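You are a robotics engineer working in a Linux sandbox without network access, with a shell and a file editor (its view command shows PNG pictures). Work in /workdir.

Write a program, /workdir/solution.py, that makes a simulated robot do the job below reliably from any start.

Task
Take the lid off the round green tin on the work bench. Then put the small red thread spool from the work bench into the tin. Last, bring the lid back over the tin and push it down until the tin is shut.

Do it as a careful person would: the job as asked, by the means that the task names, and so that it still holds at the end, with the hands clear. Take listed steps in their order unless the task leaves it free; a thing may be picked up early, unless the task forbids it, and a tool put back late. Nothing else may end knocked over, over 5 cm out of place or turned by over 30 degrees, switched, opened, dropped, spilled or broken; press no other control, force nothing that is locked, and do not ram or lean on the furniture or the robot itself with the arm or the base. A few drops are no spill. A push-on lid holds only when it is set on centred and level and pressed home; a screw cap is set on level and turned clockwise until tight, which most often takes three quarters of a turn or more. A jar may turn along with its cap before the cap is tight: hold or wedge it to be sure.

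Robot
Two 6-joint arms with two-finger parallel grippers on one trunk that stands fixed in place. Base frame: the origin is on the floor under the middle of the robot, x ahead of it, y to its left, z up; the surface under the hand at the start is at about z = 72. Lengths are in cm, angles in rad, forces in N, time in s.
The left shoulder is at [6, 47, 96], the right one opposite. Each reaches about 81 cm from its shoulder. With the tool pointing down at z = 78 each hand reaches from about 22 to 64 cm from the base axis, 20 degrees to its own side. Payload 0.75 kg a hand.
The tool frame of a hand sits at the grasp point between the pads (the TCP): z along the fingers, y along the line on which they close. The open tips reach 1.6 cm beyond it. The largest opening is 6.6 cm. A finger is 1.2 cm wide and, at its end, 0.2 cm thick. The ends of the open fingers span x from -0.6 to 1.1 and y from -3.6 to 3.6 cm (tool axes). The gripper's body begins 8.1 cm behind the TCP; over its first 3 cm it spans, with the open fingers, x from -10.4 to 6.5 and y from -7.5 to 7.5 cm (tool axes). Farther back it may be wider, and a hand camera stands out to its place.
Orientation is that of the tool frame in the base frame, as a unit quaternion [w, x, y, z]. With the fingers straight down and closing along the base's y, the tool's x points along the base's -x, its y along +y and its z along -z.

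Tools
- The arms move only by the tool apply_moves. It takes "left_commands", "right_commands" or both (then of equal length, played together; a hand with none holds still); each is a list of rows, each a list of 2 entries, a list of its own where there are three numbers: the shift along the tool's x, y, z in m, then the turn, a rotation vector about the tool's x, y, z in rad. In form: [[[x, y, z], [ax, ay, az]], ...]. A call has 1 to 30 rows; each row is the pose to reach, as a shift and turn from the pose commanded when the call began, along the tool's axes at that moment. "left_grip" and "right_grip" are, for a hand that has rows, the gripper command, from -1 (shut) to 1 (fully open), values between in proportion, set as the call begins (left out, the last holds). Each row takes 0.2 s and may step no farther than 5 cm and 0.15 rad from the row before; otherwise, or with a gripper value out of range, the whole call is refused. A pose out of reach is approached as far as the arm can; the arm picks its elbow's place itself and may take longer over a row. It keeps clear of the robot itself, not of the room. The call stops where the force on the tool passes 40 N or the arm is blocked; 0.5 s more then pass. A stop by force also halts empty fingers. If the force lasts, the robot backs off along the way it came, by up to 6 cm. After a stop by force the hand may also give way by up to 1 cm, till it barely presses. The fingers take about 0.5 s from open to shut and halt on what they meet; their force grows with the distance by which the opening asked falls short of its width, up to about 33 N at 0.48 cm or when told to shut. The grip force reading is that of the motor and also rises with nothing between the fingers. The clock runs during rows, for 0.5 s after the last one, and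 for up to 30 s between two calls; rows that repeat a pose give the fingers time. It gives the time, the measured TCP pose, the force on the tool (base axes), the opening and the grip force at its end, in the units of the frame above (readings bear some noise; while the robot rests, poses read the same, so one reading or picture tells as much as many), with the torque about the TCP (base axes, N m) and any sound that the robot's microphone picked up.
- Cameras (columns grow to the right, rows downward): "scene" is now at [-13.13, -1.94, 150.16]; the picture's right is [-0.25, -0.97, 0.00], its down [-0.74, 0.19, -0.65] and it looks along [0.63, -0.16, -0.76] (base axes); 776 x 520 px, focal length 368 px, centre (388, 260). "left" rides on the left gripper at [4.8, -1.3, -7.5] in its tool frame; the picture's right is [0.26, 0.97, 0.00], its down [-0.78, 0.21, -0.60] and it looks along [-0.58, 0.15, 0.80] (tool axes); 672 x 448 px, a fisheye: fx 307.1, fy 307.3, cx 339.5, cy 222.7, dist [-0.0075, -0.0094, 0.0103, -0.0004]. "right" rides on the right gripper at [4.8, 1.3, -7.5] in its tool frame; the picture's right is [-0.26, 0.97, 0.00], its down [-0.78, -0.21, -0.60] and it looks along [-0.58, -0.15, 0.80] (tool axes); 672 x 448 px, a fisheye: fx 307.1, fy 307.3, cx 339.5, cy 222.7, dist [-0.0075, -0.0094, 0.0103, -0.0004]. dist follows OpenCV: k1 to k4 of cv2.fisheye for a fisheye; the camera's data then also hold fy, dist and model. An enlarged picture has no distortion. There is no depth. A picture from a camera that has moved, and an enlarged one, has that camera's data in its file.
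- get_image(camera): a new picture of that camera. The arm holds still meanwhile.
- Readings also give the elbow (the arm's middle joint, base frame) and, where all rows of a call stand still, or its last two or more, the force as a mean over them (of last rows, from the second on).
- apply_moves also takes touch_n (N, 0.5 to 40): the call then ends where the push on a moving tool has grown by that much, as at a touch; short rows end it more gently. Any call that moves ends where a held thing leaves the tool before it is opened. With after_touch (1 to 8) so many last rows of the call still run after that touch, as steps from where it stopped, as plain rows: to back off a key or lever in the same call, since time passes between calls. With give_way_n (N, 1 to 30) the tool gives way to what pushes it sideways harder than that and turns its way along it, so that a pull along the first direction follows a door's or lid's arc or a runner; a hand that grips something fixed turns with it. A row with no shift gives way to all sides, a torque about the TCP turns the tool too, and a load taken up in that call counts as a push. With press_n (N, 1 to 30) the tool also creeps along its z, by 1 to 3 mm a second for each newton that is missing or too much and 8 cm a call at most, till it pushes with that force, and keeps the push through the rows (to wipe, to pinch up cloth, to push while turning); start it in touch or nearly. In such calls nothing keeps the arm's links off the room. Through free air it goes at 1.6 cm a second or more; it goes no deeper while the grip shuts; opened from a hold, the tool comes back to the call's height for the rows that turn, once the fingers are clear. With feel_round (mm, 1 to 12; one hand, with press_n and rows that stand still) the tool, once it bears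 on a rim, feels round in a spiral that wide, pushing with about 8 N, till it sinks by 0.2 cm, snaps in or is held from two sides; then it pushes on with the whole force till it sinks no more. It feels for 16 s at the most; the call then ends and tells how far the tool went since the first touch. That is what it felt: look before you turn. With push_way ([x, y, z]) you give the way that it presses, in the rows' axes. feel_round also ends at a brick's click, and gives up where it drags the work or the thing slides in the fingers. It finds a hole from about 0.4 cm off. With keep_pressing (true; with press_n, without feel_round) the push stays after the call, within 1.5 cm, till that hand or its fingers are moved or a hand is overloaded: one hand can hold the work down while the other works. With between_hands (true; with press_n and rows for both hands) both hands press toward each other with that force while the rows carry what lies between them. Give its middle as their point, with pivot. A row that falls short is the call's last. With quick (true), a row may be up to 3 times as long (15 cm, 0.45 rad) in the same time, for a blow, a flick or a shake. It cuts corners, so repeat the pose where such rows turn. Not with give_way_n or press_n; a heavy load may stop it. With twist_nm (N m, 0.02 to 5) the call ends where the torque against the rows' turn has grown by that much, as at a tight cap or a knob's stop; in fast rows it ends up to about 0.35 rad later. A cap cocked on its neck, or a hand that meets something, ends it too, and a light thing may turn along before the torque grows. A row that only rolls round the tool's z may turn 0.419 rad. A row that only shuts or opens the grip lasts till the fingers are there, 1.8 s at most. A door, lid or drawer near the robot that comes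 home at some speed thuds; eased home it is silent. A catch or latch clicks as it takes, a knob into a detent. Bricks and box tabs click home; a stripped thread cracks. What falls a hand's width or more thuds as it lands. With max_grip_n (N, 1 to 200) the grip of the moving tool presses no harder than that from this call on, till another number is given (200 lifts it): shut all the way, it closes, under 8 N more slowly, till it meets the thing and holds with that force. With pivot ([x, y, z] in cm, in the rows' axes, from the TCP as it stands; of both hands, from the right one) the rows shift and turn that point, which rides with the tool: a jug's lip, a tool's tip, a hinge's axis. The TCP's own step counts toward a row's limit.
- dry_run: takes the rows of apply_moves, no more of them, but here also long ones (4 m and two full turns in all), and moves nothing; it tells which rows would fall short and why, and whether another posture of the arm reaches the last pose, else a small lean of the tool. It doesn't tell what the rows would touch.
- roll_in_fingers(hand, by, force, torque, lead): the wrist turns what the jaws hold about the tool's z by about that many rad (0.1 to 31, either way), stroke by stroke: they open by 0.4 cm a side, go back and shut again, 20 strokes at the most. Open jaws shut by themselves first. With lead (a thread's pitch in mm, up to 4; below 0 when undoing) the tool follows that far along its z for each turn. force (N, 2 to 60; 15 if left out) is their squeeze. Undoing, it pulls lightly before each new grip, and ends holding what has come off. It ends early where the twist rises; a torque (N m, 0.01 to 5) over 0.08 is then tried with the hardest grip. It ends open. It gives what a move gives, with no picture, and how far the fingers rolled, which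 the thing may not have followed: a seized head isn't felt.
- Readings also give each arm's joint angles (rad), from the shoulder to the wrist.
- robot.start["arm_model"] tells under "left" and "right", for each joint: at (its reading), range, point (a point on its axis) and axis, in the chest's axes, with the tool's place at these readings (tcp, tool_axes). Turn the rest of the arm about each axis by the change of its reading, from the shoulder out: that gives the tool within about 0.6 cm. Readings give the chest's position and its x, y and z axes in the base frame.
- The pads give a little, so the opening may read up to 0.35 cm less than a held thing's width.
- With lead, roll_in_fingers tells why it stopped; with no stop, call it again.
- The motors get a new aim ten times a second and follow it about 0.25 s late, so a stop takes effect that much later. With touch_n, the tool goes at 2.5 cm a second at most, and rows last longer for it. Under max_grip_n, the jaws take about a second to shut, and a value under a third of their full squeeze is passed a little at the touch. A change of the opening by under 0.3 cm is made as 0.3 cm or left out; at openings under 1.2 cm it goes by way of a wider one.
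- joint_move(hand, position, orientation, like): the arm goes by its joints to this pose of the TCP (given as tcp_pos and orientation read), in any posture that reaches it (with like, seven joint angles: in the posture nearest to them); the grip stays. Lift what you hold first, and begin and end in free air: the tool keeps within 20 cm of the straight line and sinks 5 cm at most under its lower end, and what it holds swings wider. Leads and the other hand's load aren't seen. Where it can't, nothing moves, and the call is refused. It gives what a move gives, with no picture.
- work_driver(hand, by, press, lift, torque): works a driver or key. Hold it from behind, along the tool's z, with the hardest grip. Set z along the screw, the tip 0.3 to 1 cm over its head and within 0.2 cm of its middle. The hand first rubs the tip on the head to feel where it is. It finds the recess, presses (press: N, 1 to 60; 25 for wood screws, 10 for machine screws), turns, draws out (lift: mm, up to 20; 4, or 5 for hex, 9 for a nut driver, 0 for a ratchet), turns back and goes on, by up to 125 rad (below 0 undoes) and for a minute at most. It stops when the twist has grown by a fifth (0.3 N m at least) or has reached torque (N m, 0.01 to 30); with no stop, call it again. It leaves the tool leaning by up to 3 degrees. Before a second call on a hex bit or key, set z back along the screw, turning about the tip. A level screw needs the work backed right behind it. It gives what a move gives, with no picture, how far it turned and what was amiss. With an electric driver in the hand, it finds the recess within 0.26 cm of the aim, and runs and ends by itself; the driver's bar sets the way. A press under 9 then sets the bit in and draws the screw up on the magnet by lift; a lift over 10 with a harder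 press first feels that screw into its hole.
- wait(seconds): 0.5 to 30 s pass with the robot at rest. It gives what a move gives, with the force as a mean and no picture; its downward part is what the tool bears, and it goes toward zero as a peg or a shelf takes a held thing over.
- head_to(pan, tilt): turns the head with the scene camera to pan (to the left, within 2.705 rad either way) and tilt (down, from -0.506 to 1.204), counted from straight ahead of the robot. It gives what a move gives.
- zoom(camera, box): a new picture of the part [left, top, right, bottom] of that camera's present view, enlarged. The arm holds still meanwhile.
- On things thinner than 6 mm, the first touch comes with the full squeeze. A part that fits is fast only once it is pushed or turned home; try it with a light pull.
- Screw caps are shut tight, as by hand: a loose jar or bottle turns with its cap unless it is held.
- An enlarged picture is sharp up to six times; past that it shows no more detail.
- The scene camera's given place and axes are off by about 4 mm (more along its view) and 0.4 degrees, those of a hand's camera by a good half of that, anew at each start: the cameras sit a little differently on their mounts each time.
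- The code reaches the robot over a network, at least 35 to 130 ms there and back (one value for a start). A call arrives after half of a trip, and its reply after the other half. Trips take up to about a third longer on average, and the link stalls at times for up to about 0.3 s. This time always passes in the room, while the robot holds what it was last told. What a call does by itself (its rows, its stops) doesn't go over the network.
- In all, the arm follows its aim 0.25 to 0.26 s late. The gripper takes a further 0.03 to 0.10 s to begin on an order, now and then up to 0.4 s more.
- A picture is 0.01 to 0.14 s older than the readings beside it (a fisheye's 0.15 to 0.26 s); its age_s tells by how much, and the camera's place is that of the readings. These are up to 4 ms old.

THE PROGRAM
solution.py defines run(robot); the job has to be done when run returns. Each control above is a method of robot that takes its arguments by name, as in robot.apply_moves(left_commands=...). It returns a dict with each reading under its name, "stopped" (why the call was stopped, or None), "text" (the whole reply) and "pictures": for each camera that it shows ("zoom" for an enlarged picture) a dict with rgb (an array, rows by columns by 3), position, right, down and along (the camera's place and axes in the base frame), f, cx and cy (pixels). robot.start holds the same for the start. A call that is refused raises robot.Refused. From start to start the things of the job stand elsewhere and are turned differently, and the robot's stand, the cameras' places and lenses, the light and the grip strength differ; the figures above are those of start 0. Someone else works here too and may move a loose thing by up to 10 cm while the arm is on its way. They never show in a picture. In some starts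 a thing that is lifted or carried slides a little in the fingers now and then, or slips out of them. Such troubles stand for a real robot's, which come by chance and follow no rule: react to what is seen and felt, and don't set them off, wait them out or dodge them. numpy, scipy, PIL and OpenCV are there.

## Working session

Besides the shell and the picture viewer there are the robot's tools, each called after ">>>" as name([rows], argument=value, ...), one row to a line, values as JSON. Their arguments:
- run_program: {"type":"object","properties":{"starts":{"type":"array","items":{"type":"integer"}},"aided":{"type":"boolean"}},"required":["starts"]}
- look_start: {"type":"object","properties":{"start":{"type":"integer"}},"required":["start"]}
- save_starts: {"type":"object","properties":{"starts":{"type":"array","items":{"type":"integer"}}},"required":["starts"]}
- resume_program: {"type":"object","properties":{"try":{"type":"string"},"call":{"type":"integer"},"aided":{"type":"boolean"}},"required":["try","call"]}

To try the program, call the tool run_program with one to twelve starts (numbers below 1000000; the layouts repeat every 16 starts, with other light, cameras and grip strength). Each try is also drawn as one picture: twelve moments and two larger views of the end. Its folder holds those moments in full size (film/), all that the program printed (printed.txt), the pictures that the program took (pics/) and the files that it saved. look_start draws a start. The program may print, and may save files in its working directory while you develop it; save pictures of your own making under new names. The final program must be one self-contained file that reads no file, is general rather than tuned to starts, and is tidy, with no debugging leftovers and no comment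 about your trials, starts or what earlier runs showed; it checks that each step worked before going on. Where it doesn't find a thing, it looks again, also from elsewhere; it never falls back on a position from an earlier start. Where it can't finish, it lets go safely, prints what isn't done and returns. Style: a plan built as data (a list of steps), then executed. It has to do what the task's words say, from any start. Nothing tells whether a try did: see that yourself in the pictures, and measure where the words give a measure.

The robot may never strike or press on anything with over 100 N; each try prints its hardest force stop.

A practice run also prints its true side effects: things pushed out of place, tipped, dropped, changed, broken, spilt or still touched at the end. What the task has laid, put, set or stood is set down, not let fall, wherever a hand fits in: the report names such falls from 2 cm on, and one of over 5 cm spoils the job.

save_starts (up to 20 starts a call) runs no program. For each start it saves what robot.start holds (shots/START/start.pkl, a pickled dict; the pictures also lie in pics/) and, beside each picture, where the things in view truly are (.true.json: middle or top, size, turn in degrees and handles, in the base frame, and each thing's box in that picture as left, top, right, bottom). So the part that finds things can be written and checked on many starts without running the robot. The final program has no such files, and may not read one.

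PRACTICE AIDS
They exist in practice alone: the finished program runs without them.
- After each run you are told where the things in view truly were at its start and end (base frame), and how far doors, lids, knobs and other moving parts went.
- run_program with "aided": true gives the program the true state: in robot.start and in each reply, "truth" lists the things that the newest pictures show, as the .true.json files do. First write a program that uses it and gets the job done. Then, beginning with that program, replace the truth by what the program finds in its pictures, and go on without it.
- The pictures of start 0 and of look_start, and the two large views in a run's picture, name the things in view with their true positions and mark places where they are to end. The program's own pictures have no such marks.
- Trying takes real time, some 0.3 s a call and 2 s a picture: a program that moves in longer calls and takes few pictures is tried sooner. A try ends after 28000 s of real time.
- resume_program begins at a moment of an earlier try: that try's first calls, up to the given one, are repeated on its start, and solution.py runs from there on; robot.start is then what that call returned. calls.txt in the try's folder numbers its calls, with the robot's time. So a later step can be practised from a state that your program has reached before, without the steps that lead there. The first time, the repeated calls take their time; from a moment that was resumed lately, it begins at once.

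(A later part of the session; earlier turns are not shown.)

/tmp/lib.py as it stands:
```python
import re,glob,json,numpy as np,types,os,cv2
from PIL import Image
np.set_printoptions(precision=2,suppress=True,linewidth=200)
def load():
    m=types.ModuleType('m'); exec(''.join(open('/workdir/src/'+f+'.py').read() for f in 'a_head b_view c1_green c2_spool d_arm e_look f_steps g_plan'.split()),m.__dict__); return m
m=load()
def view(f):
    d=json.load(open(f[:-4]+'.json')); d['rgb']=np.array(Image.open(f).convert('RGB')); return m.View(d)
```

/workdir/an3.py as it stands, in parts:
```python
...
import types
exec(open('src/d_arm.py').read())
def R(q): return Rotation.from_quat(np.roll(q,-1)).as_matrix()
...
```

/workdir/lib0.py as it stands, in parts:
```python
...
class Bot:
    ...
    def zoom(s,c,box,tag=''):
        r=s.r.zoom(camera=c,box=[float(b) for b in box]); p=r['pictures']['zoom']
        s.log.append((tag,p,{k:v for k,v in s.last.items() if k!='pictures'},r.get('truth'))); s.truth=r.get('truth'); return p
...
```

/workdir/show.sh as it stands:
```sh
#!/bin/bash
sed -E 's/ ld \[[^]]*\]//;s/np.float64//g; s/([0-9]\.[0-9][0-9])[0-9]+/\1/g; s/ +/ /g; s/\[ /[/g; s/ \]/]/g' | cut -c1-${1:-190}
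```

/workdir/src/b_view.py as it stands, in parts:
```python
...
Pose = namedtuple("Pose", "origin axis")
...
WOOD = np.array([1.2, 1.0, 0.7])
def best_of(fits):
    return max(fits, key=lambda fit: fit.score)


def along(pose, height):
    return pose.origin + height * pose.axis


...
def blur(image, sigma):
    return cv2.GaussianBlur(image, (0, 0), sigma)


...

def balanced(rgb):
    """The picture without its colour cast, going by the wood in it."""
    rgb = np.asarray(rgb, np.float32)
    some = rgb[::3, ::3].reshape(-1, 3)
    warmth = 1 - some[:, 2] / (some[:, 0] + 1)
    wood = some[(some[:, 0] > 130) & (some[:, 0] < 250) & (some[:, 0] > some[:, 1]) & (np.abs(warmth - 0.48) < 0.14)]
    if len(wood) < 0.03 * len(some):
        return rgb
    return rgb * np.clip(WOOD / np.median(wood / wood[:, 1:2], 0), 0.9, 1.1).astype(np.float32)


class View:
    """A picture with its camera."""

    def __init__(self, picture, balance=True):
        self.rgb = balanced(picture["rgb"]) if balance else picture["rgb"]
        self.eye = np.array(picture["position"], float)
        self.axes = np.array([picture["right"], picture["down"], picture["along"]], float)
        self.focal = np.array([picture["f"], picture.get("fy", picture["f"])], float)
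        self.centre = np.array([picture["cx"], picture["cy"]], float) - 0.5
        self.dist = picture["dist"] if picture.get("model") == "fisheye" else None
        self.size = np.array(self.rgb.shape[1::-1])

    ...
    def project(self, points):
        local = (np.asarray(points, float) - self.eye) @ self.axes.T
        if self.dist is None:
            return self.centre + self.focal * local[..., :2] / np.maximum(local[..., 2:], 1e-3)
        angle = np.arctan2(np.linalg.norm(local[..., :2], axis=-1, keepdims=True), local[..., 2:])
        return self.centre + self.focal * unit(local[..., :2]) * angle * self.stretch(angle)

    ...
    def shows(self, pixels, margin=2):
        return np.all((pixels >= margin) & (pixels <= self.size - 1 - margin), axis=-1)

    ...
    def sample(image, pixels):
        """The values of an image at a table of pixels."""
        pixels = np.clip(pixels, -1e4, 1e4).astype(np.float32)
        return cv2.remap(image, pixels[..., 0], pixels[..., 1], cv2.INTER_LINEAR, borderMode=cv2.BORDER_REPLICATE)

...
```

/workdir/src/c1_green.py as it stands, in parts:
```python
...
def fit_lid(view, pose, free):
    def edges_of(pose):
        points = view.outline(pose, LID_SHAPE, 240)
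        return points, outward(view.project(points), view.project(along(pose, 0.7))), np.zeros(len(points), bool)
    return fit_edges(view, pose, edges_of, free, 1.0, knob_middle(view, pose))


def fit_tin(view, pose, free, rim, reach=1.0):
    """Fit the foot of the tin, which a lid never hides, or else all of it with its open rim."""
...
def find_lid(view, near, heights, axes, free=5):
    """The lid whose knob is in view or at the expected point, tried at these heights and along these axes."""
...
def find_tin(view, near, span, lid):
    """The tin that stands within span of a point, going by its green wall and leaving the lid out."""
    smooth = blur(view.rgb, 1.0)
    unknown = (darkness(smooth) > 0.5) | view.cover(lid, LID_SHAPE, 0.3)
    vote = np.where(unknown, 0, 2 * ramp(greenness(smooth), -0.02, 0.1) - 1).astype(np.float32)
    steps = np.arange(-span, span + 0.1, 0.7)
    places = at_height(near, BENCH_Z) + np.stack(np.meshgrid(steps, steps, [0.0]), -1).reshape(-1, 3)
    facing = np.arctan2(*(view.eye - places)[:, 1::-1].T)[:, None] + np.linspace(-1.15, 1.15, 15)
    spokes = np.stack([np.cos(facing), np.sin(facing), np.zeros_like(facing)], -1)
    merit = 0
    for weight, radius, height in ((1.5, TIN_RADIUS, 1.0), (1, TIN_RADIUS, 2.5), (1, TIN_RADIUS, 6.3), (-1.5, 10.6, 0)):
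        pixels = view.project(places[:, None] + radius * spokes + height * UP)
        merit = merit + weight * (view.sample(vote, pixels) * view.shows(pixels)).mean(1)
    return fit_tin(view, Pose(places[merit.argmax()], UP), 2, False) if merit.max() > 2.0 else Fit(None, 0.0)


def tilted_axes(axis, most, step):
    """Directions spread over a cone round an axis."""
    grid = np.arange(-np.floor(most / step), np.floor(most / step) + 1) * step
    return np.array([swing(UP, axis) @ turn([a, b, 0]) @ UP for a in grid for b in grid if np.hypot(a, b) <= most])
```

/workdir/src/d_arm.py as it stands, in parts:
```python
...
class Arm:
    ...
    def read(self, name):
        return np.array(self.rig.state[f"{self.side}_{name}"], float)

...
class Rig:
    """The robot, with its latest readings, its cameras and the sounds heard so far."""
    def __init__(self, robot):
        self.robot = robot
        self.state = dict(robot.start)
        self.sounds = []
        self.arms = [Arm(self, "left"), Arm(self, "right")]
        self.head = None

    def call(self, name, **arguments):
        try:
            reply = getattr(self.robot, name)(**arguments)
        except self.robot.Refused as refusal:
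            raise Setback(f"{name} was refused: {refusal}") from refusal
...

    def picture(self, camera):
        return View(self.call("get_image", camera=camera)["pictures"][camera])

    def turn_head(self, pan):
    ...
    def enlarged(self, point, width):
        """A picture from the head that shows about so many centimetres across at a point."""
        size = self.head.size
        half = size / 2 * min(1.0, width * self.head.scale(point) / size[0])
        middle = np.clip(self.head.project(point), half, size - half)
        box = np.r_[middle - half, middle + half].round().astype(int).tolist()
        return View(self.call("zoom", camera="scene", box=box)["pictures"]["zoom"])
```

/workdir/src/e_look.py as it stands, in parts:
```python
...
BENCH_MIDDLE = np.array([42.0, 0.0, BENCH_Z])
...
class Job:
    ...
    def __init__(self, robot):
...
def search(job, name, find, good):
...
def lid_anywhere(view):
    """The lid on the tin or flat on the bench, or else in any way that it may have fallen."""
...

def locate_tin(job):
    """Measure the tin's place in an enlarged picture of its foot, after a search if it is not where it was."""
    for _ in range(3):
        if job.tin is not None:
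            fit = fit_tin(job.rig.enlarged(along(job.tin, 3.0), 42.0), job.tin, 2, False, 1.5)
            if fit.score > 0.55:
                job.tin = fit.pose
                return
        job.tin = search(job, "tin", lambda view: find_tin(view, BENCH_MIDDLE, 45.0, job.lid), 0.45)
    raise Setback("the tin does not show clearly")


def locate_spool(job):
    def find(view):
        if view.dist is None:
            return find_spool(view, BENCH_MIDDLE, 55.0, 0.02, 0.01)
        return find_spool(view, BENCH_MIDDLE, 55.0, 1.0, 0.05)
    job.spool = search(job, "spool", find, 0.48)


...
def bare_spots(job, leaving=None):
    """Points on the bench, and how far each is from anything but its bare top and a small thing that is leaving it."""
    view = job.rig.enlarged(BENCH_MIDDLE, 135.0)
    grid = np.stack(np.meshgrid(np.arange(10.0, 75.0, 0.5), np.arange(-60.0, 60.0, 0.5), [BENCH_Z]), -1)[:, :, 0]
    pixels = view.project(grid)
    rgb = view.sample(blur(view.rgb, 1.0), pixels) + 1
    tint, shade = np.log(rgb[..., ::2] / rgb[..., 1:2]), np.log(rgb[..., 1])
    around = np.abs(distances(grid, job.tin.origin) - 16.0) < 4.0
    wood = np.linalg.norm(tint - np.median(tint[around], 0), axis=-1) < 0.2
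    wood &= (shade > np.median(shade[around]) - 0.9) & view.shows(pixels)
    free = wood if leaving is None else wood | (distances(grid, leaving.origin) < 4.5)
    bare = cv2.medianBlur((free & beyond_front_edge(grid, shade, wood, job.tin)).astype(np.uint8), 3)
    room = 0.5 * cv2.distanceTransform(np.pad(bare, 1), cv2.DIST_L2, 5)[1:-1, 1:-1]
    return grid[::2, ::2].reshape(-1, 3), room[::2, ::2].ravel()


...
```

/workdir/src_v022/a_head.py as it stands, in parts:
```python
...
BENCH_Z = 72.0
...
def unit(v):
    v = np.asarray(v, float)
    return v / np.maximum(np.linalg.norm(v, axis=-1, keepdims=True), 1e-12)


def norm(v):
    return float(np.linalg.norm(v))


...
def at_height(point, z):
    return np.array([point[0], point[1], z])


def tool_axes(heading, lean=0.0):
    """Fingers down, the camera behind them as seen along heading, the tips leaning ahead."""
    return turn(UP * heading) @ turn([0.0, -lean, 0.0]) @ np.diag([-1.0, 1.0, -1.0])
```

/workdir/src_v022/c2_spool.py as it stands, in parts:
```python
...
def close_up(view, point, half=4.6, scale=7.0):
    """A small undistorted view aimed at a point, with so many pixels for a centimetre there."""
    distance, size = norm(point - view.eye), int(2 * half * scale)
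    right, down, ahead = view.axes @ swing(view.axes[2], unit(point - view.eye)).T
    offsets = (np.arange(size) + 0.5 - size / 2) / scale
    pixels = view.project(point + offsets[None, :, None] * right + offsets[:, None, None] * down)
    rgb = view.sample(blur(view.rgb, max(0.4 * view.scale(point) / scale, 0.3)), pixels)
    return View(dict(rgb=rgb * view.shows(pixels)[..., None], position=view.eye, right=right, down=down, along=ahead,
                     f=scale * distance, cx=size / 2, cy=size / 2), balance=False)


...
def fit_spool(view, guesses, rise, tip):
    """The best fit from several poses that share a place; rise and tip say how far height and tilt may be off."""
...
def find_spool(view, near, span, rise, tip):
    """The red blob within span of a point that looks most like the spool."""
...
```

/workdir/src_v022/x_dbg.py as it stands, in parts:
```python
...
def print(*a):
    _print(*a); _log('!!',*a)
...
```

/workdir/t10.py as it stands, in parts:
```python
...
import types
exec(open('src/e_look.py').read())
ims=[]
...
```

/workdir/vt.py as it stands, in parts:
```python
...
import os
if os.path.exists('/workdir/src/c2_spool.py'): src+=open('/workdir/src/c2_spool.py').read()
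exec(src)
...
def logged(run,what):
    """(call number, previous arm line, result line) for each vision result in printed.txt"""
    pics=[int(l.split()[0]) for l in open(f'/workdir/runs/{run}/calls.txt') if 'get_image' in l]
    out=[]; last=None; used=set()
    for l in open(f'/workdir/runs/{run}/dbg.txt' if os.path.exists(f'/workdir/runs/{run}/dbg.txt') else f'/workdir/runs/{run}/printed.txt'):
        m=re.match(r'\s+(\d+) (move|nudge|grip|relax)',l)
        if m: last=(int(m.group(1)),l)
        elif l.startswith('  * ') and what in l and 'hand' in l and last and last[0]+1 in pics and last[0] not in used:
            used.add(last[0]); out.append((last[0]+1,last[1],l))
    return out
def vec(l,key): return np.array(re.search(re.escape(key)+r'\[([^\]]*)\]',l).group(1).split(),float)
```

```bash
cd /workdir && cat > /tmp/cast.py <<'E'
import sys;sys.path.insert(0,'/tmp')
from lib import *
def mode(rgb):
    s=rgb[::3,::3].reshape(-1,3).astype(float)+1
    s=s[(s.max(1)>90)&(s.max(1)<250)]
    c=np.log(s[:,::2]/s[:,1:2])
    H,x,y=np.histogram2d(c[:,0],c[:,1],[np.arange(-0.05,0.5,0.01),np.arange(-0.8,-0.08,0.01)])
    H=cv2.GaussianBlur(H,(0,0),2); i,j=np.unravel_index(H.argmax(),H.shape)
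    k=np.linalg.norm(c-[x[i],y[j]],axis=1)<0.08
    return np.r_[np.exp(np.median(c[k],0)),np.median(s[k,1]),k.sum()/(rgb.size/27)]
R={}
for d in sorted(glob.glob('/workdir/shots/*')+glob.glob('/workdir/runs/02[2-6]*')):
    for cam in ('scene','left','right'):
        f=glob.glob(d+f'/pics/000_{cam}.png')
        if f: R.setdefault(cam,[]).append((d[-12:],mode(np.array(Image.open(f[0]).convert('RGB')))))
for cam in R:
    A=np.array([r[1] for r in R[cam]]); print(cam,len(A)); print(np.percentile(A,[0,2,10,50,90,98,100],axis=0).T)
    o=np.argsort(A[:,1]/A[:,0]); print([(R[cam][i][0].split('/')[-1],round(1-A[i,1]/A[i,0],2)) for i in np.r_[o[:3],o[-5:]]])
for d in ('026_start96','026_start97'):
  for f in sorted(glob.glob(f'/workdir/runs/{d}/pics/*.png'))[:16]:
    print(f[-20:],mode(np.array(Image.open(f).convert('RGB'))))
E
python3 /tmp/cast.py | sed 's/np.float64//g'
```

```text
scene 98
[[  1.03   1.05   1.06   1.09   1.17   1.19   1.22]
 [  0.69   0.74   0.77   0.87   0.92   0.93   0.95]
 [106.   116.94 133.4  156.   182.   191.   195.  ]
 [  0.08   0.12   0.15   0.3    0.38   0.44   0.46]]
[('14', (0.43)), ('022_start62', (0.39)), ('29', (0.37)), ('026_start93', (0.13)), ('16', (0.12)), ('023_start71', (0.12)), ('33', (0.11)), ('19', (0.1))]
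left 98
[[  1.04   1.05   1.1    1.17   1.23   1.25   1.27]
 [  0.68   0.68   0.7    0.75   0.88   0.9    0.92]
 [146.   148.   154.35 180.   193.3  203.   204.  ]
 [  0.08   0.08   0.16   0.26   0.3    0.32   0.32]]
[('025_start82', (0.46)), ('025_start86', (0.46)), ('3', (0.45)), ('022_start64', (0.16)), ('023_start74', (0.15)), ('28', (0.14)), ('19', (0.14)), ('18', (0.13))]
right 98
[[  1.04   1.05   1.09   1.19   1.24   1.26   1.28]
 [  0.65   0.67   0.68   0.73   0.87   0.91   0.91]
 [113.   119.94 144.4  170.5  190.3  198.06 200.  ]
 [  0.1    0.14   0.17   0.28   0.32   0.34   0.35]]
[('27', (0.47)), ('2', (0.47)), ('022_start63', (0.47)), ('21', (0.15)), ('12', (0.15)), ('026_start93', (0.15)), ('19', (0.14)), ('18', (0.13))]
96/pics/000_left.png [  1.17   0.79 184.     0.27]
6/pics/000_right.png [  1.18   0.79 145.     0.31]
6/pics/000_scene.png [  1.1    0.8  191.     0.16]
6/pics/005_scene.png [  1.11   0.8  182.     0.16]
96/pics/006_zoom.png [  1.09   0.81 187.     0.45]
96/pics/007_zoom.png [  1.09   0.81 187.     0.45]
96/pics/008_zoom.png [  1.1    0.81 159.     0.51]
96/pics/009_zoom.png [  1.09   0.81 187.     0.45]
96/pics/010_zoom.png [  1.1    0.81 159.     0.51]
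96/pics/011_zoom.png [  1.09   0.81 187.     0.45]
96/pics/012_zoom.png [  1.09   0.81 187.     0.45]
6/pics/016_right.png [  1.18   0.79 134.     0.14]
6/pics/018_right.png [  1.18   0.8  142.5    0.11]
6/pics/020_right.png [  1.17   0.81 152.     0.07]
6/pics/024_right.png [  1.16   0.8  144.     0.08]
96/pics/025_zoom.png [  1.1    0.82 179.     0.47]
97/pics/000_left.png [  1.15   0.73 199.     0.2 ]
7/pics/000_right.png [  1.1    0.86 152.     0.16]
7/pics/000_scene.png [  1.07   0.88 182.     0.35]
7/pics/005_scene.png [  1.07   0.87 187.     0.32]
97/pics/006_zoom.png [  1.2    0.7  165.     0.24]
97/pics/007_zoom.png [  1.2    0.7  165.     0.23]
97/pics/008_zoom.png [  1.19   0.7  172.     0.38]
97/pics/009_zoom.png [  1.2    0.7  165.     0.23]
7/pics/013_right.png [  1.21   0.71 167.     0.17]
7/pics/015_right.png [  1.21   0.71 182.     0.1 ]
7/pics/017_right.png [  1.2    0.71 175.5    0.1 ]
7/pics/020_right.png [  1.2    0.71 190.     0.1 ]
97/pics/021_zoom.png [  1.2    0.69 161.     0.35]
7/pics/024_right.png [  1.2    0.71 195.     0.09]
97/pics/025_zoom.png [  1.2    0.69 167.     0.17]
7/pics/028_right.png [  1.09   0.86 153.     0.08]
```

```bash
cd /workdir && cat > /tmp/cast2.py <<'E'
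import sys;sys.path.insert(0,'/tmp')
from lib import *
def raw(f):
    d=json.load(open(f[:-4]+'.json')); d['rgb']=np.array(Image.open(f).convert('RGB')).astype(np.float32); return m.View(d,balance=False)
def wood(v):
    top=np.stack(np.meshgrid(np.arange(30,55,.5),np.arange(-35,35,.5),[72.]),-1)[:,:,0]
    px=v.project(top); s=v.sample(m.blur(v.rgb,1),px)[v.shows(px)]+1
    c=s/s[:,1:2]
    k=(s[:,0]>105)&(s[:,0]<250)&(np.abs(np.log(c/m.WOOD)).max(1)<0.25)&(c[:,0]>1.0)
    return np.r_[np.median(c[k],0)[::2],np.median(s[k,1]),k.sum()]
R={}
for d in sorted(glob.glob('/workdir/shots/*')+glob.glob('/workdir/runs/02[2-6]*')):
    for cam in ('scene','left','right'):
        f=glob.glob(d+f'/pics/000_{cam}.png')
        if f: R.setdefault(cam,[]).append((d[-12:],wood(raw(f[0]))))
for cam in R:
    A=np.array([r[1] for r in R[cam]]); print(cam,len(A)); print(np.percentile(A,[0,2,10,50,90,98,100],axis=0).T)
    o=np.argsort(A[:,1]/A[:,0]); print([(R[cam][i][0].split('/')[-1],round(1-A[i,1]/A[i,0],2)) for i in np.r_[o[:3],o[-5:]]])
for d in ('026_start96','026_start97','022_start67'):
  for f in sorted(glob.glob(f'/workdir/runs/{d}/pics/*.png'))[:14]:
    print(f[-20:],wood(raw(f)))
E
python3 /tmp/cast2.py | sed 's/np.float64//g'
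```

```text
scene 98
[[   1.08    1.12    1.15    1.19    1.25    1.28    1.31]
 [   0.65    0.67    0.69    0.73    0.78    0.81    0.82]
 [ 130.15  145.12  158.01  176.72  192.23  201.19  203.05]
 [ 940.   1329.18 3310.9  4966.   5565.6  5650.24 5725.  ]]
[('025_start84', (0.47)), ('026_start94', (0.47)), ('026_start91', (0.47)), ('5007', (0.3)), ('023_start72', (0.29)), ('13', (0.28)), ('026_start93', (0.28)), ('026_start96', (0.25))]
left 98
[[   1.12    1.12    1.15    1.19    1.24    1.26    1.3 ]
 [   0.66    0.66    0.69    0.72    0.76    0.79    0.8 ]
 [ 123.38  148.48  160.58  181.47  195.91  206.22  210.32]
 [ 933.    952.74 2069.2  3903.5  4870.9  5131.14 5232.  ]]
[('2', (0.49)), ('34', (0.48)), ('026_start95', (0.47)), ('026_start96', (0.33)), ('33', (0.32)), ('025_start90', (0.31)), ('5006', (0.31)), ('13', (0.29))]
right 98
[[   1.06    1.09    1.16    1.2     1.24    1.26    1.28]
 [   0.66    0.67    0.69    0.72    0.77    0.79    0.8 ]
 [ 121.34  134.89  153.77  179.06  197.54  205.55  219.88]
 [ 577.   1011.76 2467.3  3974.   4780.1  5082.28 5142.  ]]
[('5014', (0.48)), ('27', (0.47)), ('025_start84', (0.47)), ('5007', (0.31)), ('026_start83', (0.29)), ('025_start83', (0.29)), ('5006', (0.26)), ('5002', (0.25))]
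96/pics/000_left.png [   1.17    0.79  183.33 3616.  ]
6/pics/000_right.png [   1.18    0.79  146.89 3852.  ]
6/pics/000_scene.png [   1.08    0.82  203.05 4386.  ]
6/pics/005_scene.png [   1.09    0.82  197.56 4444.  ]
96/pics/006_zoom.png [   1.1     0.81  185.82 4281.  ]
96/pics/007_zoom.png [   1.1     0.81  185.8  4280.  ]
96/pics/008_zoom.png [   1.11    0.81  160.57 1816.  ]
96/pics/009_zoom.png [   1.1     0.81  185.85 4282.  ]
96/pics/010_zoom.png [   1.11    0.81  160.56 1816.  ]
96/pics/011_zoom.png [   1.1     0.81  185.84 4277.  ]
96/pics/012_zoom.png [   1.1     0.81  185.86 4286.  ]
6/pics/016_right.png [  1.19   0.79 129.22 811.  ]
6/pics/018_right.png [  1.19   0.8  132.28 416.  ]
6/pics/020_right.png [  1.18   0.81 143.4  309.  ]
97/pics/000_left.png [   1.15    0.72  188.62 3507.  ]
7/pics/000_right.png [   1.19    0.72  176.89 4344.  ]
7/pics/000_scene.png [   1.19    0.7   173.28 3002.  ]
7/pics/005_scene.png [   1.18    0.71  181.   3114.  ]
97/pics/006_zoom.png [   1.19    0.7   181.16 3007.  ]
97/pics/007_zoom.png [   1.19    0.7   181.42 3028.  ]
97/pics/008_zoom.png [   1.19    0.7   179.93 1918.  ]
97/pics/009_zoom.png [   1.19    0.7   181.6  3027.  ]
7/pics/013_right.png [   1.2     0.71  184.67 1656.  ]
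7/pics/015_right.png [  1.21   0.7  179.62 888.  ]
7/pics/017_right.png [   1.2     0.71  179.74 1085.  ]
7/pics/020_right.png [   1.19    0.72  200.52 1459.  ]
97/pics/021_zoom.png [   1.19    0.7   170.78 1928.  ]
7/pics/024_right.png [   1.19    0.72  203.9  1230.  ]
67/pics/000_left.png [   1.19    0.7   179.51 3206.  ]
7/pics/000_right.png [   1.17    0.71  199.6  3892.  ]
7/pics/000_scene.png [   1.22    0.69  187.52 3868.  ]
7/pics/005_scene.png [   1.22    0.69  192.7  3850.  ]
67/pics/006_zoom.png [   1.22    0.69  192.49 4148.  ]
67/pics/007_zoom.png [   1.22    0.69  192.49 4146.  ]
67/pics/008_zoom.png [   1.22    0.69  187.35 2274.  ]
67/pics/009_zoom.png [   1.22    0.69  192.43 4151.  ]
7/pics/013_right.png [   1.16    0.72  196.9  1404.  ]
7/pics/015_right.png [  1.16   0.72 188.61 780.  ]
7/pics/017_right.png [  1.15   0.73 205.51 502.  ]
7/pics/020_right.png [  1.15   0.73 198.18 654.  ]
67/pics/021_zoom.png [   1.22    0.69  179.23 2235.  ]
7/pics/024_right.png [  1.15   0.73 191.08 462.  ]
```

```bash
cd /workdir && python3 - <<'E'
p='src/b_view.py'; s=open(p).read()
a=s.index('def balanced('); b=s.index('class View')
s=s[:a]+s[b:]
s=s.replace('''    def __init__(self, picture, balance=True):
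        self.rgb = balanced(picture["rgb"]) if balance else picture["rgb"]
''','''    def __init__(self, picture):
        self.rgb = np.array(picture["rgb"], np.float32)
''')
s=s.rstrip('\n')+'''

    def wood_tints(self):
        """Colours, divided by their green, of the wood that shows in the middle of the bench."""
        pixels = self.project(bench_grid(np.arange(30.0, 55.0, 0.5), np.arange(-35.0, 35.0, 0.5)))
        colours = self.sample(blur(self.rgb, 1.0), pixels)[self.shows(pixels)] + 1
        tints = (colours / colours[:, 1:2])[(colours[:, 0] > 105) & (colours[:, 0] < 250)]
        return tints[(np.abs(np.log(tints / WOOD)).max(1) < 0.25) & (tints[:, 0] > 1.0)]
'''
open(p,'w').write(s)
p='src/a_head.py'; s=open(p).read()
s=s.replace('''def tool_axes(''','''def bench_grid(xs, ys):
    return np.stack(np.meshgrid(xs, ys, [BENCH_Z]), -1)[:, :, 0]


def tool_axes(''')
open(p,'w').write(s)
p='src/c2_spool.py'; s=open(p).read()
s=s.replace(", balance=False)",")")
open(p,'w').write(s)
p='src/c1_green.py'; s=open(p).read()
s=s.replace("    places = at_height(near, BENCH_Z) + np.stack(np.meshgrid(steps, steps, [0.0]), -1).reshape(-1, 3)\n","    places = bench_grid(near[0] + steps, near[1] + steps).reshape(-1, 3)\n")
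open(p,'w').write(s)
p='src/d_arm.py'; s=open(p).read()
s=s.replace('''        self.head = None

''','''        self.head = None
        self.wood = {}
        for camera, picture in robot.start["pictures"].items():
            self.balanced(camera, picture)

''')
s=s.replace('''    def picture(self, camera):
        return View(self.call("get_image", camera=camera)["pictures"][camera])
''','''    def balanced(self, camera, picture):
        """A view without its colour cast, going by the fullest view of the bench that its camera has had."""
        view = View(picture)
        self.wood[camera] = max(self.wood.get(camera, [WOOD]), view.wood_tints(), key=len)
        view.rgb *= (WOOD / np.median(self.wood[camera], 0)).astype(np.float32)
        return view

    def picture(self, camera):
        return self.balanced(camera, self.call("get_image", camera=camera)["pictures"][camera])
''')
s=s.replace('return View(self.call("zoom", camera="scene", box=box)["pictures"]["zoom"])','return self.balanced("scene", self.call("zoom", camera="scene", box=box)["pictures"]["zoom"])')
open(p,'w').write(s)
p='src/e_look.py'; s=open(p).read()
s=s.replace("np.stack(np.meshgrid(np.arange(10.0, 75.0, 0.5), np.arange(-60.0, 60.0, 0.5), [BENCH_Z]), -1)[:, :, 0]","bench_grid(np.arange(10.0, 75.0, 0.5), np.arange(-60.0, 60.0, 0.5))")
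a=s.index('def locate_tin('); b=s.index('def locate_spool(')
s=s[:a]+'''def locate_tin(job):
    """Measure the tin's place in an enlarged picture of its foot, after a search if it is not where it was."""
    def measured():
        fit = fit_tin(job.rig.enlarged(along(job.tin, 3.0), 42.0), job.tin, 2, False, 1.5)
        if fit.score > 0.55:
            job.tin = fit.pose
        return fit.score > 0.55

    if job.tin is None or not measured():
        job.tin = search(job, "tin", lambda view: find_tin(view, BENCH_MIDDLE, 45.0, job.lid), 0.45)
        measured()


'''+s[b:]
open(p,'w').write(s)
E
./build.sh x_dbg.py
cat > /tmp/aug.py <<'E'
import sys;sys.path.insert(0,'/tmp')
from lib import *
from multiprocessing import Pool
AUG={'none':lambda x,r:x,'dark':lambda x,r:x*0.75,'bright':lambda x,r:np.minimum(x*1.22,255),
 'blur':lambda x,r:m.blur(x,1.1),'noise':lambda x,r:np.clip(x+r.normal(0,6,x.shape),0,255),
 'pale':lambda x,r:0.8*x+0.2*x.mean(-1,keepdims=True),'vivid':lambda x,r:np.clip(1.2*x-0.2*x.mean(-1,keepdims=True),0,255),
 'warm':lambda x,r:np.minimum(x*[1.08,1,0.92],255),'cool':lambda x,r:np.minimum(x*[0.93,1,1.08],255)}
def pic(f,aug,rng):
    d=json.load(open(f[:-4]+'.json')); d['rgb']=AUG[aug](np.array(Image.open(f).convert('RGB')).astype(np.float32),rng); return d
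def pose(l):
    v=re.findall(r'\[([^\]]*)\]',l); t=np.radians(np.array(v[1].split(),float))
    return m.Pose(np.array(v[0].split(),float),np.r_[t,np.sqrt(max(1-t@t,0))])
def do(a):
    d,aug=a; rng=np.random.default_rng(1); out=[]
    rig=m.Rig.__new__(m.Rig); rig.wood={}
    for cam in ('scene','left','right'): rig.balanced(cam,pic(f'{d}/pics/000_{cam}.png',aug,rng))
    L=open(d+'/dbg.txt').read().split('\n')
    fs=sorted(f for f in glob.glob(d+'/pics/*.png') if f.endswith(('left.png','right.png')) and '000_' not in f)
    groups=[];prev=False
    for l in L:
        h=' hand ' in l and l.startswith('  *')
        if h and not prev: groups.append([])
        if h: groups[-1].append(l)
        prev=h
    def rec(kind,f,fit,ref): out.append((kind,aug,f[14:].replace('/pics/',':'),round(fit.score,2),9 if fit.pose is None else round(m.norm(fit.pose.origin-ref.origin),2)))
    for g,f in list(zip(groups,fs))[:24]:
        l=max(g,key=lambda l:float(l.split()[3]))
        if float(l.split()[3])<0.45: continue
        ref=pose(l); V=rig.balanced(f.split('_')[-1][:-4],pic(f,aug,rng))
        guess=m.Pose(ref.origin+rng.normal(0,0.3,3),m.unit(ref.axis+rng.normal(0,0.015,3)))
        if 'lid' in l:
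            k=m.along(guess,3.15); rec('hand lid',f,m.best_of([m.fit_lid(V,guess,5),m.find_lid(V,k,k[2]+np.array([-.9,0,.9]),m.tilted_axes(guess.axis,.15,.07))]),ref)
        elif 'spool' in l: rec('hand spool',f,m.fit_spool(V,[guess],1.0,0.08),ref)
        else: rec('hand tin',f,m.fit_tin(V,m.fit_tin(V,m.Pose(guess.origin,m.UP),3,True,2.0).pose,5,True),ref)
    zs=sorted(glob.glob(d+'/pics/*zoom.png'))
    first=lambda key:pose(next(l for l in L if key in l and 'None' not in l))
    V=rig.balanced('scene',pic(zs[0],aug,rng)); lid=m.lid_anywhere(V); rec('head lid',zs[0],lid,first('find_lid scene'))
    T=first('find_tin scene'); rec('head tin',zs[0],m.find_tin(V,m.BENCH_MIDDLE,45.,first('find_lid scene')),T)
    if any('find_spool scene' in l for l in L): rec('head spool',zs[0],m.find_spool(V,m.BENCH_MIDDLE,55.,.02,.01),first('find_spool scene'))
    V=rig.balanced('scene',pic(zs[2],aug,rng)); rec('close tin',zs[2],m.fit_tin(V,T,2,False,1.5),T)
    return out
augs=sys.argv[2].split(',') if len(sys.argv)>2 else list(AUG)
with Pool(os.cpu_count()) as P: R=sum(P.map(do,[(d,a) for d in sorted(glob.glob('/workdir/runs/'+sys.argv[1])) for a in augs],1),[])
import pickle; pickle.dump(R,open('/tmp/aug.pkl','wb'))
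for kind in sorted({r[0] for r in R}):
    print(kind)
    for a in augs:
        Q=[r for r in R if r[0]==kind and r[1]==a]; lo=min(Q,key=lambda r:r[3]); hi=max(Q,key=lambda r:r[4])
        print('  ',a,len(Q),'p5',np.percentile([r[3] for r in Q],5).round(2),'min',lo[3],lo[2],'| err p95',np.percentile([r[4] for r in Q],95).round(2),'max',hi[4],hi[2])
E
nproc; time OMP_NUM_THREADS=1 python3 /tmp/aug.py '02[3-6]*' none
```

```text
1391 solution.py
2
close tin
   none 36 p5 0.84 min 0.83 026_start96:008_zoom.png | err p95 0.04 max 0.05 025_start87:008_zoom.png
hand lid
   none 451 p5 0.68 min 0.49 026_start99:029_right.png | err p95 0.05 max 0.16 025_start87:125_right.png
hand spool
   none 192 p5 0.57 min 0.18 024_start69:079_left.png | err p95 0.58 max 1.24 024_start69:053_left.png
hand tin
   none 69 p5 0.43 min 0.21 024_start69:123_left.png | err p95 0.22 max 0.53 024_start69:061_left.png
head lid
   none 36 p5 0.43 min 0.43 024_start58:006_zoom.png | err p95 0.01 max 0.06 026_start96:006_zoom.png
head spool
   none 35 p5 0.66 min 0.65 025_start82:006_zoom.png | err p95 0.02 max 0.03 026_start93:006_zoom.png
head tin
   none 36 p5 0.86 min 0.85 025_start81:006_zoom.png | err p95 0.01 max 0.01 023_start68:006_zoom.png
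real	1m18.446s
user	2m31.794s
sys	0m1.197s
```

```bash
cd /workdir && python3 -c "
import pickle
R=pickle.load(open('/tmp/aug.pkl','rb'))
for k in ('head lid','hand spool','hand tin'): print([r[2:] for r in sorted((r for r in R if r[0]==k),key=lambda r:r[3])[:8]])
"; time OMP_NUM_THREADS=1 python3 /tmp/aug.py '02[56]*' dark,bright,blur,noise,pale,vivid,warm,cool
```

```text
[('024_start58:006_zoom.png', 0.43, 0.0), ('025_start91:006_zoom.png', 0.43, 0.01), ('026_start91:006_zoom.png', 0.43, 0.01), ('026_start92:006_zoom.png', 0.43, 0.0), ('025_start81:006_zoom.png', 0.45, 0.0), ('026_start100:006_zoom.png', 0.45, 0.0), ('024_start55:006_zoom.png', 0.47, 0.01), ('025_start82:006_zoom.png', 0.47, 0.0)]
[('024_start69:079_left.png', 0.18, 0.79), ('024_start69:083_left.png', 0.18, 0.29), ('024_start69:081_left.png', 0.19, 1.12), ('024_start69:055_left.png', 0.32, 1.09), ('024_start69:053_left.png', 0.38, 1.24), ('025_start80:050_left.png', 0.5, 0.12), ('025_start85:052_left.png', 0.51, 0.5), ('024_start69:109_left.png', 0.55, 0.35)]
[('024_start69:123_left.png', 0.21, 0.2), ('024_start69:061_left.png', 0.3, 0.53), ('024_start69:119_left.png', 0.31, 0.42), ('025_start85:058_left.png', 0.36, 0.01), ('025_start85:062_left.png', 0.54, 0.01), ('025_start80:074_left.png', 0.56, 0.01), ('026_start92:077_left.png', 0.57, 0.26), ('024_start73:086_left.png', 0.58, 0.02)]
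close tin
   dark 24 p5 0.83 min 0.8 026_start96:008_zoom.png | err p95 0.05 max 0.05 025_start87:008_zoom.png
   bright 24 p5 0.85 min 0.85 025_start91:008_zoom.png | err p95 0.05 max 0.05 025_start87:008_zoom.png
   blur 24 p5 0.82 min 0.82 025_start91:008_zoom.png | err p95 0.04 max 0.05 025_start87:008_zoom.png
   noise 24 p5 0.83 min 0.81 025_start88:008_zoom.png | err p95 0.04 max 0.04 025_start87:008_zoom.png
   pale 24 p5 0.79 min 0.78 026_start96:008_zoom.png | err p95 0.04 max 0.05 025_start87:008_zoom.png
   vivid 24 p5 0.87 min 0.85 025_start88:008_zoom.png | err p95 0.05 max 0.05 025_start87:008_zoom.png
   warm 24 p5 0.84 min 0.82 026_start96:008_zoom.png | err p95 0.05 max 0.05 025_start87:008_zoom.png
   cool 24 p5 0.85 min 0.84 026_start92:008_zoom.png | err p95 0.05 max 0.05 025_start87:008_zoom.png
hand lid
   dark 311 p5 0.63 min 0.48 025_start83:028_right.png | err p95 0.04 max 1.5 026_start83:028_right.png
   bright 311 p5 0.64 min 0.41 026_start98:028_right.png | err p95 0.04 max 0.17 026_start98:028_right.png
   blur 311 p5 0.66 min 0.49 026_start99:029_right.png | err p95 0.04 max 0.18 025_start87:125_right.png
   noise 311 p5 0.66 min 0.54 025_start83:028_right.png | err p95 0.05 max 0.16 025_start87:125_right.png
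   pale 311 p5 0.66 min 0.5 026_start99:029_right.png | err p95 0.05 max 0.16 025_start87:125_right.png
   vivid 311 p5 0.65 min 0.5 026_start99:029_right.png | err p95 0.05 max 0.41 026_start96:065_right.png
   warm 311 p5 0.66 min 0.44 026_start98:093_right.png | err p95 0.05 max 0.13 025_start89:024_right.png
   cool 311 p5 0.67 min 0.5 026_start99:029_right.png | err p95 0.04 max 0.16 025_start87:125_right.png
hand spool
   dark 95 p5 0.52 min 0.26 025_start81:069_left.png | err p95 0.49 max 1.08 026_start91:042_left.png
   bright 95 p5 0.45 min 0.13 026_start92:052_left.png | err p95 0.97 max 4.25 026_start92:052_left.png
   blur 95 p5 0.66 min 0.5 025_start80:050_left.png | err p95 0.33 max 0.89 025_start85:048_left.png
   noise 95 p5 0.66 min 0.5 025_start80:050_left.png | err p95 0.28 max 0.55 025_start81:052_left.png
   pale 95 p5 0.57 min 0.38 026_start92:052_left.png | err p95 0.7 max 1.04 026_start92:052_left.png
   vivid 95 p5 0.61 min 0.47 026_start95:053_left.png | err p95 0.45 max 0.72 026_start95:051_left.png
   warm 95 p5 0.49 min 0.06 026_start91:042_left.png | err p95 0.73 max 3.03 026_start91:042_left.png
   cool 95 p5 0.67 min 0.5 025_start80:050_left.png | err p95 0.29 max 0.7 025_start81:052_left.png
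hand tin
   dark 46 p5 0.52 min 0.47 025_start85:058_left.png | err p95 0.18 max 0.25 026_start92:077_left.png
   bright 46 p5 0.04 min 0.0 026_start101:063_left.png | err p95 1.53 max 2.76 026_start92:080_left.png
   blur 46 p5 0.52 min 0.34 025_start85:058_left.png | err p95 0.23 max 0.31 026_start92:077_left.png
   noise 46 p5 0.57 min 0.51 025_start85:058_left.png | err p95 0.18 max 0.26 026_start92:077_left.png
   pale 46 p5 0.47 min 0.46 026_start92:077_left.png | err p95 0.2 max 0.52 026_start92:077_left.png
   vivid 46 p5 0.41 min 0.11 026_start95:065_left.png | err p95 0.21 max 0.26 026_start92:077_left.png
   warm 46 p5 0.02 min 0.0 026_start91:053_left.png | err p95 1.96 max 11.33 026_start98:063_right.png
   cool 46 p5 0.57 min 0.54 025_start91:059_left.png | err p95 0.17 max 0.26 026_start92:077_left.png
head lid
   dark 24 p5 0.42 min 0.41 025_start91:006_zoom.png | err p95 0.02 max 0.06 026_start96:006_zoom.png
   bright 24 p5 0.42 min 0.42 025_start91:006_zoom.png | err p95 0.05 max 0.05 025_start91:006_zoom.png
   blur 24 p5 0.46 min 0.43 026_start92:006_zoom.png | err p95 0.02 max 0.03 026_start96:006_zoom.png
   noise 24 p5 0.44 min 0.44 026_start91:006_zoom.png | err p95 0.03 max 0.06 026_start96:006_zoom.png
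   pale 24 p5 0.4 min 0.4 025_start91:006_zoom.png | err p95 0.06 max 0.06 025_start91:006_zoom.png
   vivid 24 p5 0.42 min 0.42 025_start91:006_zoom.png | err p95 0.03 max 0.04 026_start96:006_zoom.png
   warm 24 p5 0.45 min 0.43 026_start92:006_zoom.png | err p95 0.03 max 0.06 026_start96:006_zoom.png
   cool 24 p5 0.43 min 0.43 025_start91:006_zoom.png | err p95 0.02 max 0.06 026_start96:006_zoom.png
head spool
   dark 23 p5 0.65 min 0.65 025_start89:006_zoom.png | err p95 0.02 max 0.03 026_start93:006_zoom.png
   bright 23 p5 0.65 min 0.64 025_start89:006_zoom.png | err p95 0.03 max 0.03 025_start83:006_zoom.png
   blur 23 p5 0.58 min 0.58 025_start82:006_zoom.png | err p95 0.04 max 0.06 026_start93:006_zoom.png
   noise 23 p5 0.64 min 0.64 025_start82:006_zoom.png | err p95 0.03 max 0.03 026_start83:006_zoom.png
   pale 23 p5 0.58 min 0.58 025_start82:006_zoom.png | err p95 0.04 max 0.05 026_start93:006_zoom.png
   vivid 23 p5 0.68 min 0.68 025_start82:006_zoom.png | err p95 0.02 max 0.02 025_start83:006_zoom.png
   warm 23 p5 0.65 min 0.65 025_start82:006_zoom.png | err p95 0.03 max 0.04 026_start93:006_zoom.png
   cool 23 p5 0.65 min 0.65 025_start82:006_zoom.png | err p95 0.02 max 0.03 026_start93:006_zoom.png
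head tin
   dark 24 p5 0.84 min 0.84 025_start91:006_zoom.png | err p95 0.01 max 0.01 025_start80:006_zoom.png
   bright 24 p5 0.85 min 0.84 025_start81:006_zoom.png | err p95 0.01 max 0.01 025_start81:006_zoom.png
   blur 24 p5 0.82 min 0.8 025_start81:006_zoom.png | err p95 0.03 max 0.03 025_start80:006_zoom.png
   noise 24 p5 0.84 min 0.82 026_start91:006_zoom.png | err p95 0.01 max 0.02 025_start83:006_zoom.png
   pale 24 p5 0.81 min 0.81 025_start91:006_zoom.png | err p95 0.01 max 0.02 025_start80:006_zoom.png
   vivid 24 p5 0.85 min 0.85 025_start91:006_zoom.png | err p95 0.01 max 0.02 025_start83:006_zoom.png
   warm 24 p5 0.85 min 0.85 025_start81:006_zoom.png | err p95 0.01 max 0.01 025_start81:006_zoom.png
   cool 24 p5 0.85 min 0.85 025_start81:006_zoom.png | err p95 0.01 max 0.01 025_start80:006_zoom.png
real	6m52.089s
user	13m28.658s
sys	0m4.220s
```

```bash
cd /workdir; ls; cat build.sh; wc -l src/*; cat src/a_head.py src/b_view.py
```

```text
an1.py
an2.py
an3.py
an4.py
an5.py
an6.py
build.sh
exp.py
lib0.py
mont.py
pics
runs
shots
show.sh
sol_keep.py
sol_v022.py
solution.py
src
src_v022
start0
summ.py
t1.py
t10.py
t11.py
t12.py
t13.py
t14.py
t2.py
t3.py
t4.py
t5.py
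t6.py
t7.py
t8.py
t9.py
vt.py
#!/bin/bash
cd /workdir/src
cat a_head.py b_view.py c1_green.py c2_spool.py d_arm.py e_look.py f_steps.py g_plan.py $@ > ../solution.py
cd ..; python3 -c "exec(open('solution.py').read())"; wc -l solution.py
   60 src/a_head.py
  135 src/b_view.py
  162 src/c1_green.py
  100 src/c2_spool.py
  221 src/d_arm.py
  167 src/e_look.py
  396 src/f_steps.py
   78 src/g_plan.py
    1 src/st2.py
   72 src/x_dbg.py
   12 src/y_drop.py
    7 src/y_exp.py
   16 src/y_near.py
 1427 total
"""Open the green tin, put the red thread spool into it and push the lid home again.

Lengths are in cm and angles in rad. A "pose" of a round thing is its origin and its axis.
"""
import re
from collections import namedtuple

import cv2
import numpy as np
from scipy.optimize import least_squares
from scipy.spatial.transform import Rotation

UP = np.array([0.0, 0.0, 1.0])
BENCH_Z = 72.0


class Setback(Exception):
    """A step did not work out; the plan may take it up again."""


# ---------------------------------------------------------------- geometry

def unit(v):
    v = np.asarray(v, float)
    return v / np.maximum(np.linalg.norm(v, axis=-1, keepdims=True), 1e-12)


def norm(v):
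    return float(np.linalg.norm(v))


def turn(rotvec):
    return Rotation.from_rotvec(rotvec).as_matrix()


def rotvec_of(matrix):
    return Rotation.from_matrix(matrix).as_rotvec()


def angle_between(a, b):
    return float(np.arctan2(norm(np.cross(a, b)), np.dot(a, b)))


def swing(a, b):
    """The shortest turn that takes direction a to direction b."""
    return turn(unit(np.cross(a, b)) * angle_between(a, b))


def at_height(point, z):
    return np.array([point[0], point[1], z])


def bench_grid(xs, ys):
    return np.stack(np.meshgrid(xs, ys, [BENCH_Z]), -1)[:, :, 0]


def tool_axes(heading, lean=0.0):
    """Fingers down, the camera behind them as seen along heading, the tips leaning ahead."""
    return turn(UP * heading) @ turn([0.0, -lean, 0.0]) @ np.diag([-1.0, 1.0, -1.0])


# ---------------------------------------------------------------- pictures

Pose = namedtuple("Pose", "origin axis")
Fit = namedtuple("Fit", "pose score")

# Outlines as (radius, height) along the axis, from the origin in the middle of the underside.
TIN_RADIUS, TIN_HEIGHT, TIN_FLOOR = 9.8, 8.5, 0.15
TIN_SHAPE = [(9.7, 0.0), (TIN_RADIUS, 0.12), (TIN_RADIUS, TIN_HEIGHT)]
LID_RADIUS, LID_SEAT, KNOB_HEIGHT = 10.1, 7.1, 3.15
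LID_SHAPE = [(LID_RADIUS, 0.0), (LID_RADIUS, 1.25), (10.02, 1.45), (9.85, 1.55)]
SPOOL_RADIUS, SPOOL_HEIGHT, THREAD_RADIUS, FLANGE = 1.4, 4.3, 1.27, 0.5
WOOD = np.array([1.2, 1.0, 0.7])


def best_of(fits):
    return max(fits, key=lambda fit: fit.score)


def along(pose, height):
    return pose.origin + height * pose.axis


def rings(pose, shape, count):
    """Points on the circles of a round shape, one row of points for each circle."""
    angles = np.linspace(0, 2 * np.pi, count, endpoint=False)
    side = unit(np.cross(pose.axis, [0.6, 0.1, 0.79] if abs(pose.axis[2]) < 0.3 else [1.0, 0.0, 0.0]))
    circle = np.outer(np.cos(angles), side) + np.outer(np.sin(angles), np.cross(pose.axis, side))
    return np.array([along(pose, height) + radius * circle for radius, height in shape])


def blur(image, sigma):
    return cv2.GaussianBlur(image, (0, 0), sigma)


def ramp(values, low, high):
    return np.clip((values - low) / (high - low), 0.0, 1.0)


def greenness(rgb):
    """About -0.1 on wood, 0 on grey and 0.3 on the green paint."""
    return np.minimum(1.1 * rgb[..., 1] - rgb[..., 0], 0.92 * rgb[..., 1] - rgb[..., 2]) / (rgb[..., 1] + 15)


def greyness(rgb):
    """About -0.1 on wood and paint, and 0.2 on bare steel."""
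    return rgb[..., 2] / (rgb[..., :2].max(-1) + 1) - 0.68


def redness(rgb):
    """About 0.07 on wood and 0.5 on the thread."""
    return (rgb[..., 0] - rgb[..., 1:].max(-1)) / (rgb.sum(-1) + 30)


def darkness(rgb):
    """1 on the dull dark grey of the robot itself."""
    top = rgb.max(-1)
    return (1 - ramp(top, 95, 125)) * (1 - ramp((top - rgb.min(-1)) / (top + 25), 0.2, 0.3))


class View:
    """A picture with its camera."""

    def __init__(self, picture):
        self.rgb = np.array(picture["rgb"], np.float32)
        self.eye = np.array(picture["position"], float)
        self.axes = np.array([picture["right"], picture["down"], picture["along"]], float)
        self.focal = np.array([picture["f"], picture.get("fy", picture["f"])], float)
        self.centre = np.array([picture["cx"], picture["cy"]], float) - 0.5
        self.dist = picture["dist"] if picture.get("model") == "fisheye" else None
        self.size = np.array(self.rgb.shape[1::-1])

    def stretch(self, angle):
        return 1 + sum(k * angle ** (2 * i + 2) for i, k in enumerate(self.dist))

    def project(self, points):
        local = (np.asarray(points, float) - self.eye) @ self.axes.T
        if self.dist is None:
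            return self.centre + self.focal * local[..., :2] / np.maximum(local[..., 2:], 1e-3)
        angle = np.arctan2(np.linalg.norm(local[..., :2], axis=-1, keepdims=True), local[..., 2:])
        return self.centre + self.focal * unit(local[..., :2]) * angle * self.stretch(angle)

    def rays(self, pixels):
        flat = (np.asarray(pixels, float) - self.centre) / self.focal
        radius = np.linalg.norm(flat, axis=-1, keepdims=True)
        angle = np.arctan(radius)
        if self.dist is not None:
            angle = radius
            for _ in range(5):
                angle = radius / self.stretch(angle)
        return np.concatenate([unit(flat) * np.sin(angle), np.cos(angle)], -1) @ self.axes

    def on_level(self, pixels, z):
        """Where the rays through these pixels meet the height z."""
        rays = self.rays(pixels)
        return self.eye + rays * (z - self.eye[2]) / np.minimum(rays[..., 2:], -1e-3)

    def scale(self, point):
        """Pixels for a centimetre at that point."""
        way = np.asarray(point) - self.eye
        return self.focal[0] / (norm(way) if self.dist is not None else max(way @ self.axes[2], 1.0))

    def shows(self, pixels, margin=2):
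        return np.all((pixels >= margin) & (pixels <= self.size - 1 - margin), axis=-1)

    @staticmethod
    def sample(image, pixels):
        """The values of an image at a table of pixels."""
        pixels = np.clip(pixels, -1e4, 1e4).astype(np.float32)
        return cv2.remap(image, pixels[..., 0], pixels[..., 1], cv2.INTER_LINEAR, borderMode=cv2.BORDER_REPLICATE)

    def outline(self, pose, shape, count=160):
        """Evenly spread points in space that make the silhouette of a convex round shape."""
        points = rings(pose, shape, 120).reshape(-1, 3)
        local = (points - self.eye) @ swing(unit(points.mean(0) - self.eye), UP).T
        flat = (1e3 * local[:, :2] / np.maximum(local[:, 2:], 0.1)).astype(np.float32)
        hull = points[cv2.convexHull(flat, returnPoints=False)[:, 0]]
        hull = np.vstack([hull, hull[:1]])
        run = np.r_[0, np.cumsum(np.linalg.norm(np.diff(self.project(hull), axis=0), axis=1))]
        stations = np.linspace(0, run[-1], count, endpoint=False)
        return np.column_stack([np.interp(stations, run, column) for column in hull.T])

    def cover(self, pose, shape, grow=0.0):
        """Mask of the pixels that a round shape covers."""
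        mask = np.zeros(self.rgb.shape[:2], np.uint8)
        edge = self.project(self.outline(pose, [(radius + grow, height) for radius, height in shape], 60))
        cv2.fillPoly(mask, [np.clip(edge, -1e4, 1e4).round().astype(np.int32)], 1)
        return mask > 0

    def wood_tints(self):
        """Colours, divided by their green, of the wood that shows in the middle of the bench."""
        pixels = self.project(bench_grid(np.arange(30.0, 55.0, 0.5), np.arange(-35.0, 35.0, 0.5)))
        colours = self.sample(blur(self.rgb, 1.0), pixels)[self.shows(pixels)] + 1
        tints = (colours / colours[:, 1:2])[(colours[:, 0] > 105) & (colours[:, 0] < 250)]
        return tints[(np.abs(np.log(tints / WOOD)).max(1) < 0.25) & (tints[:, 0] > 1.0)]
```

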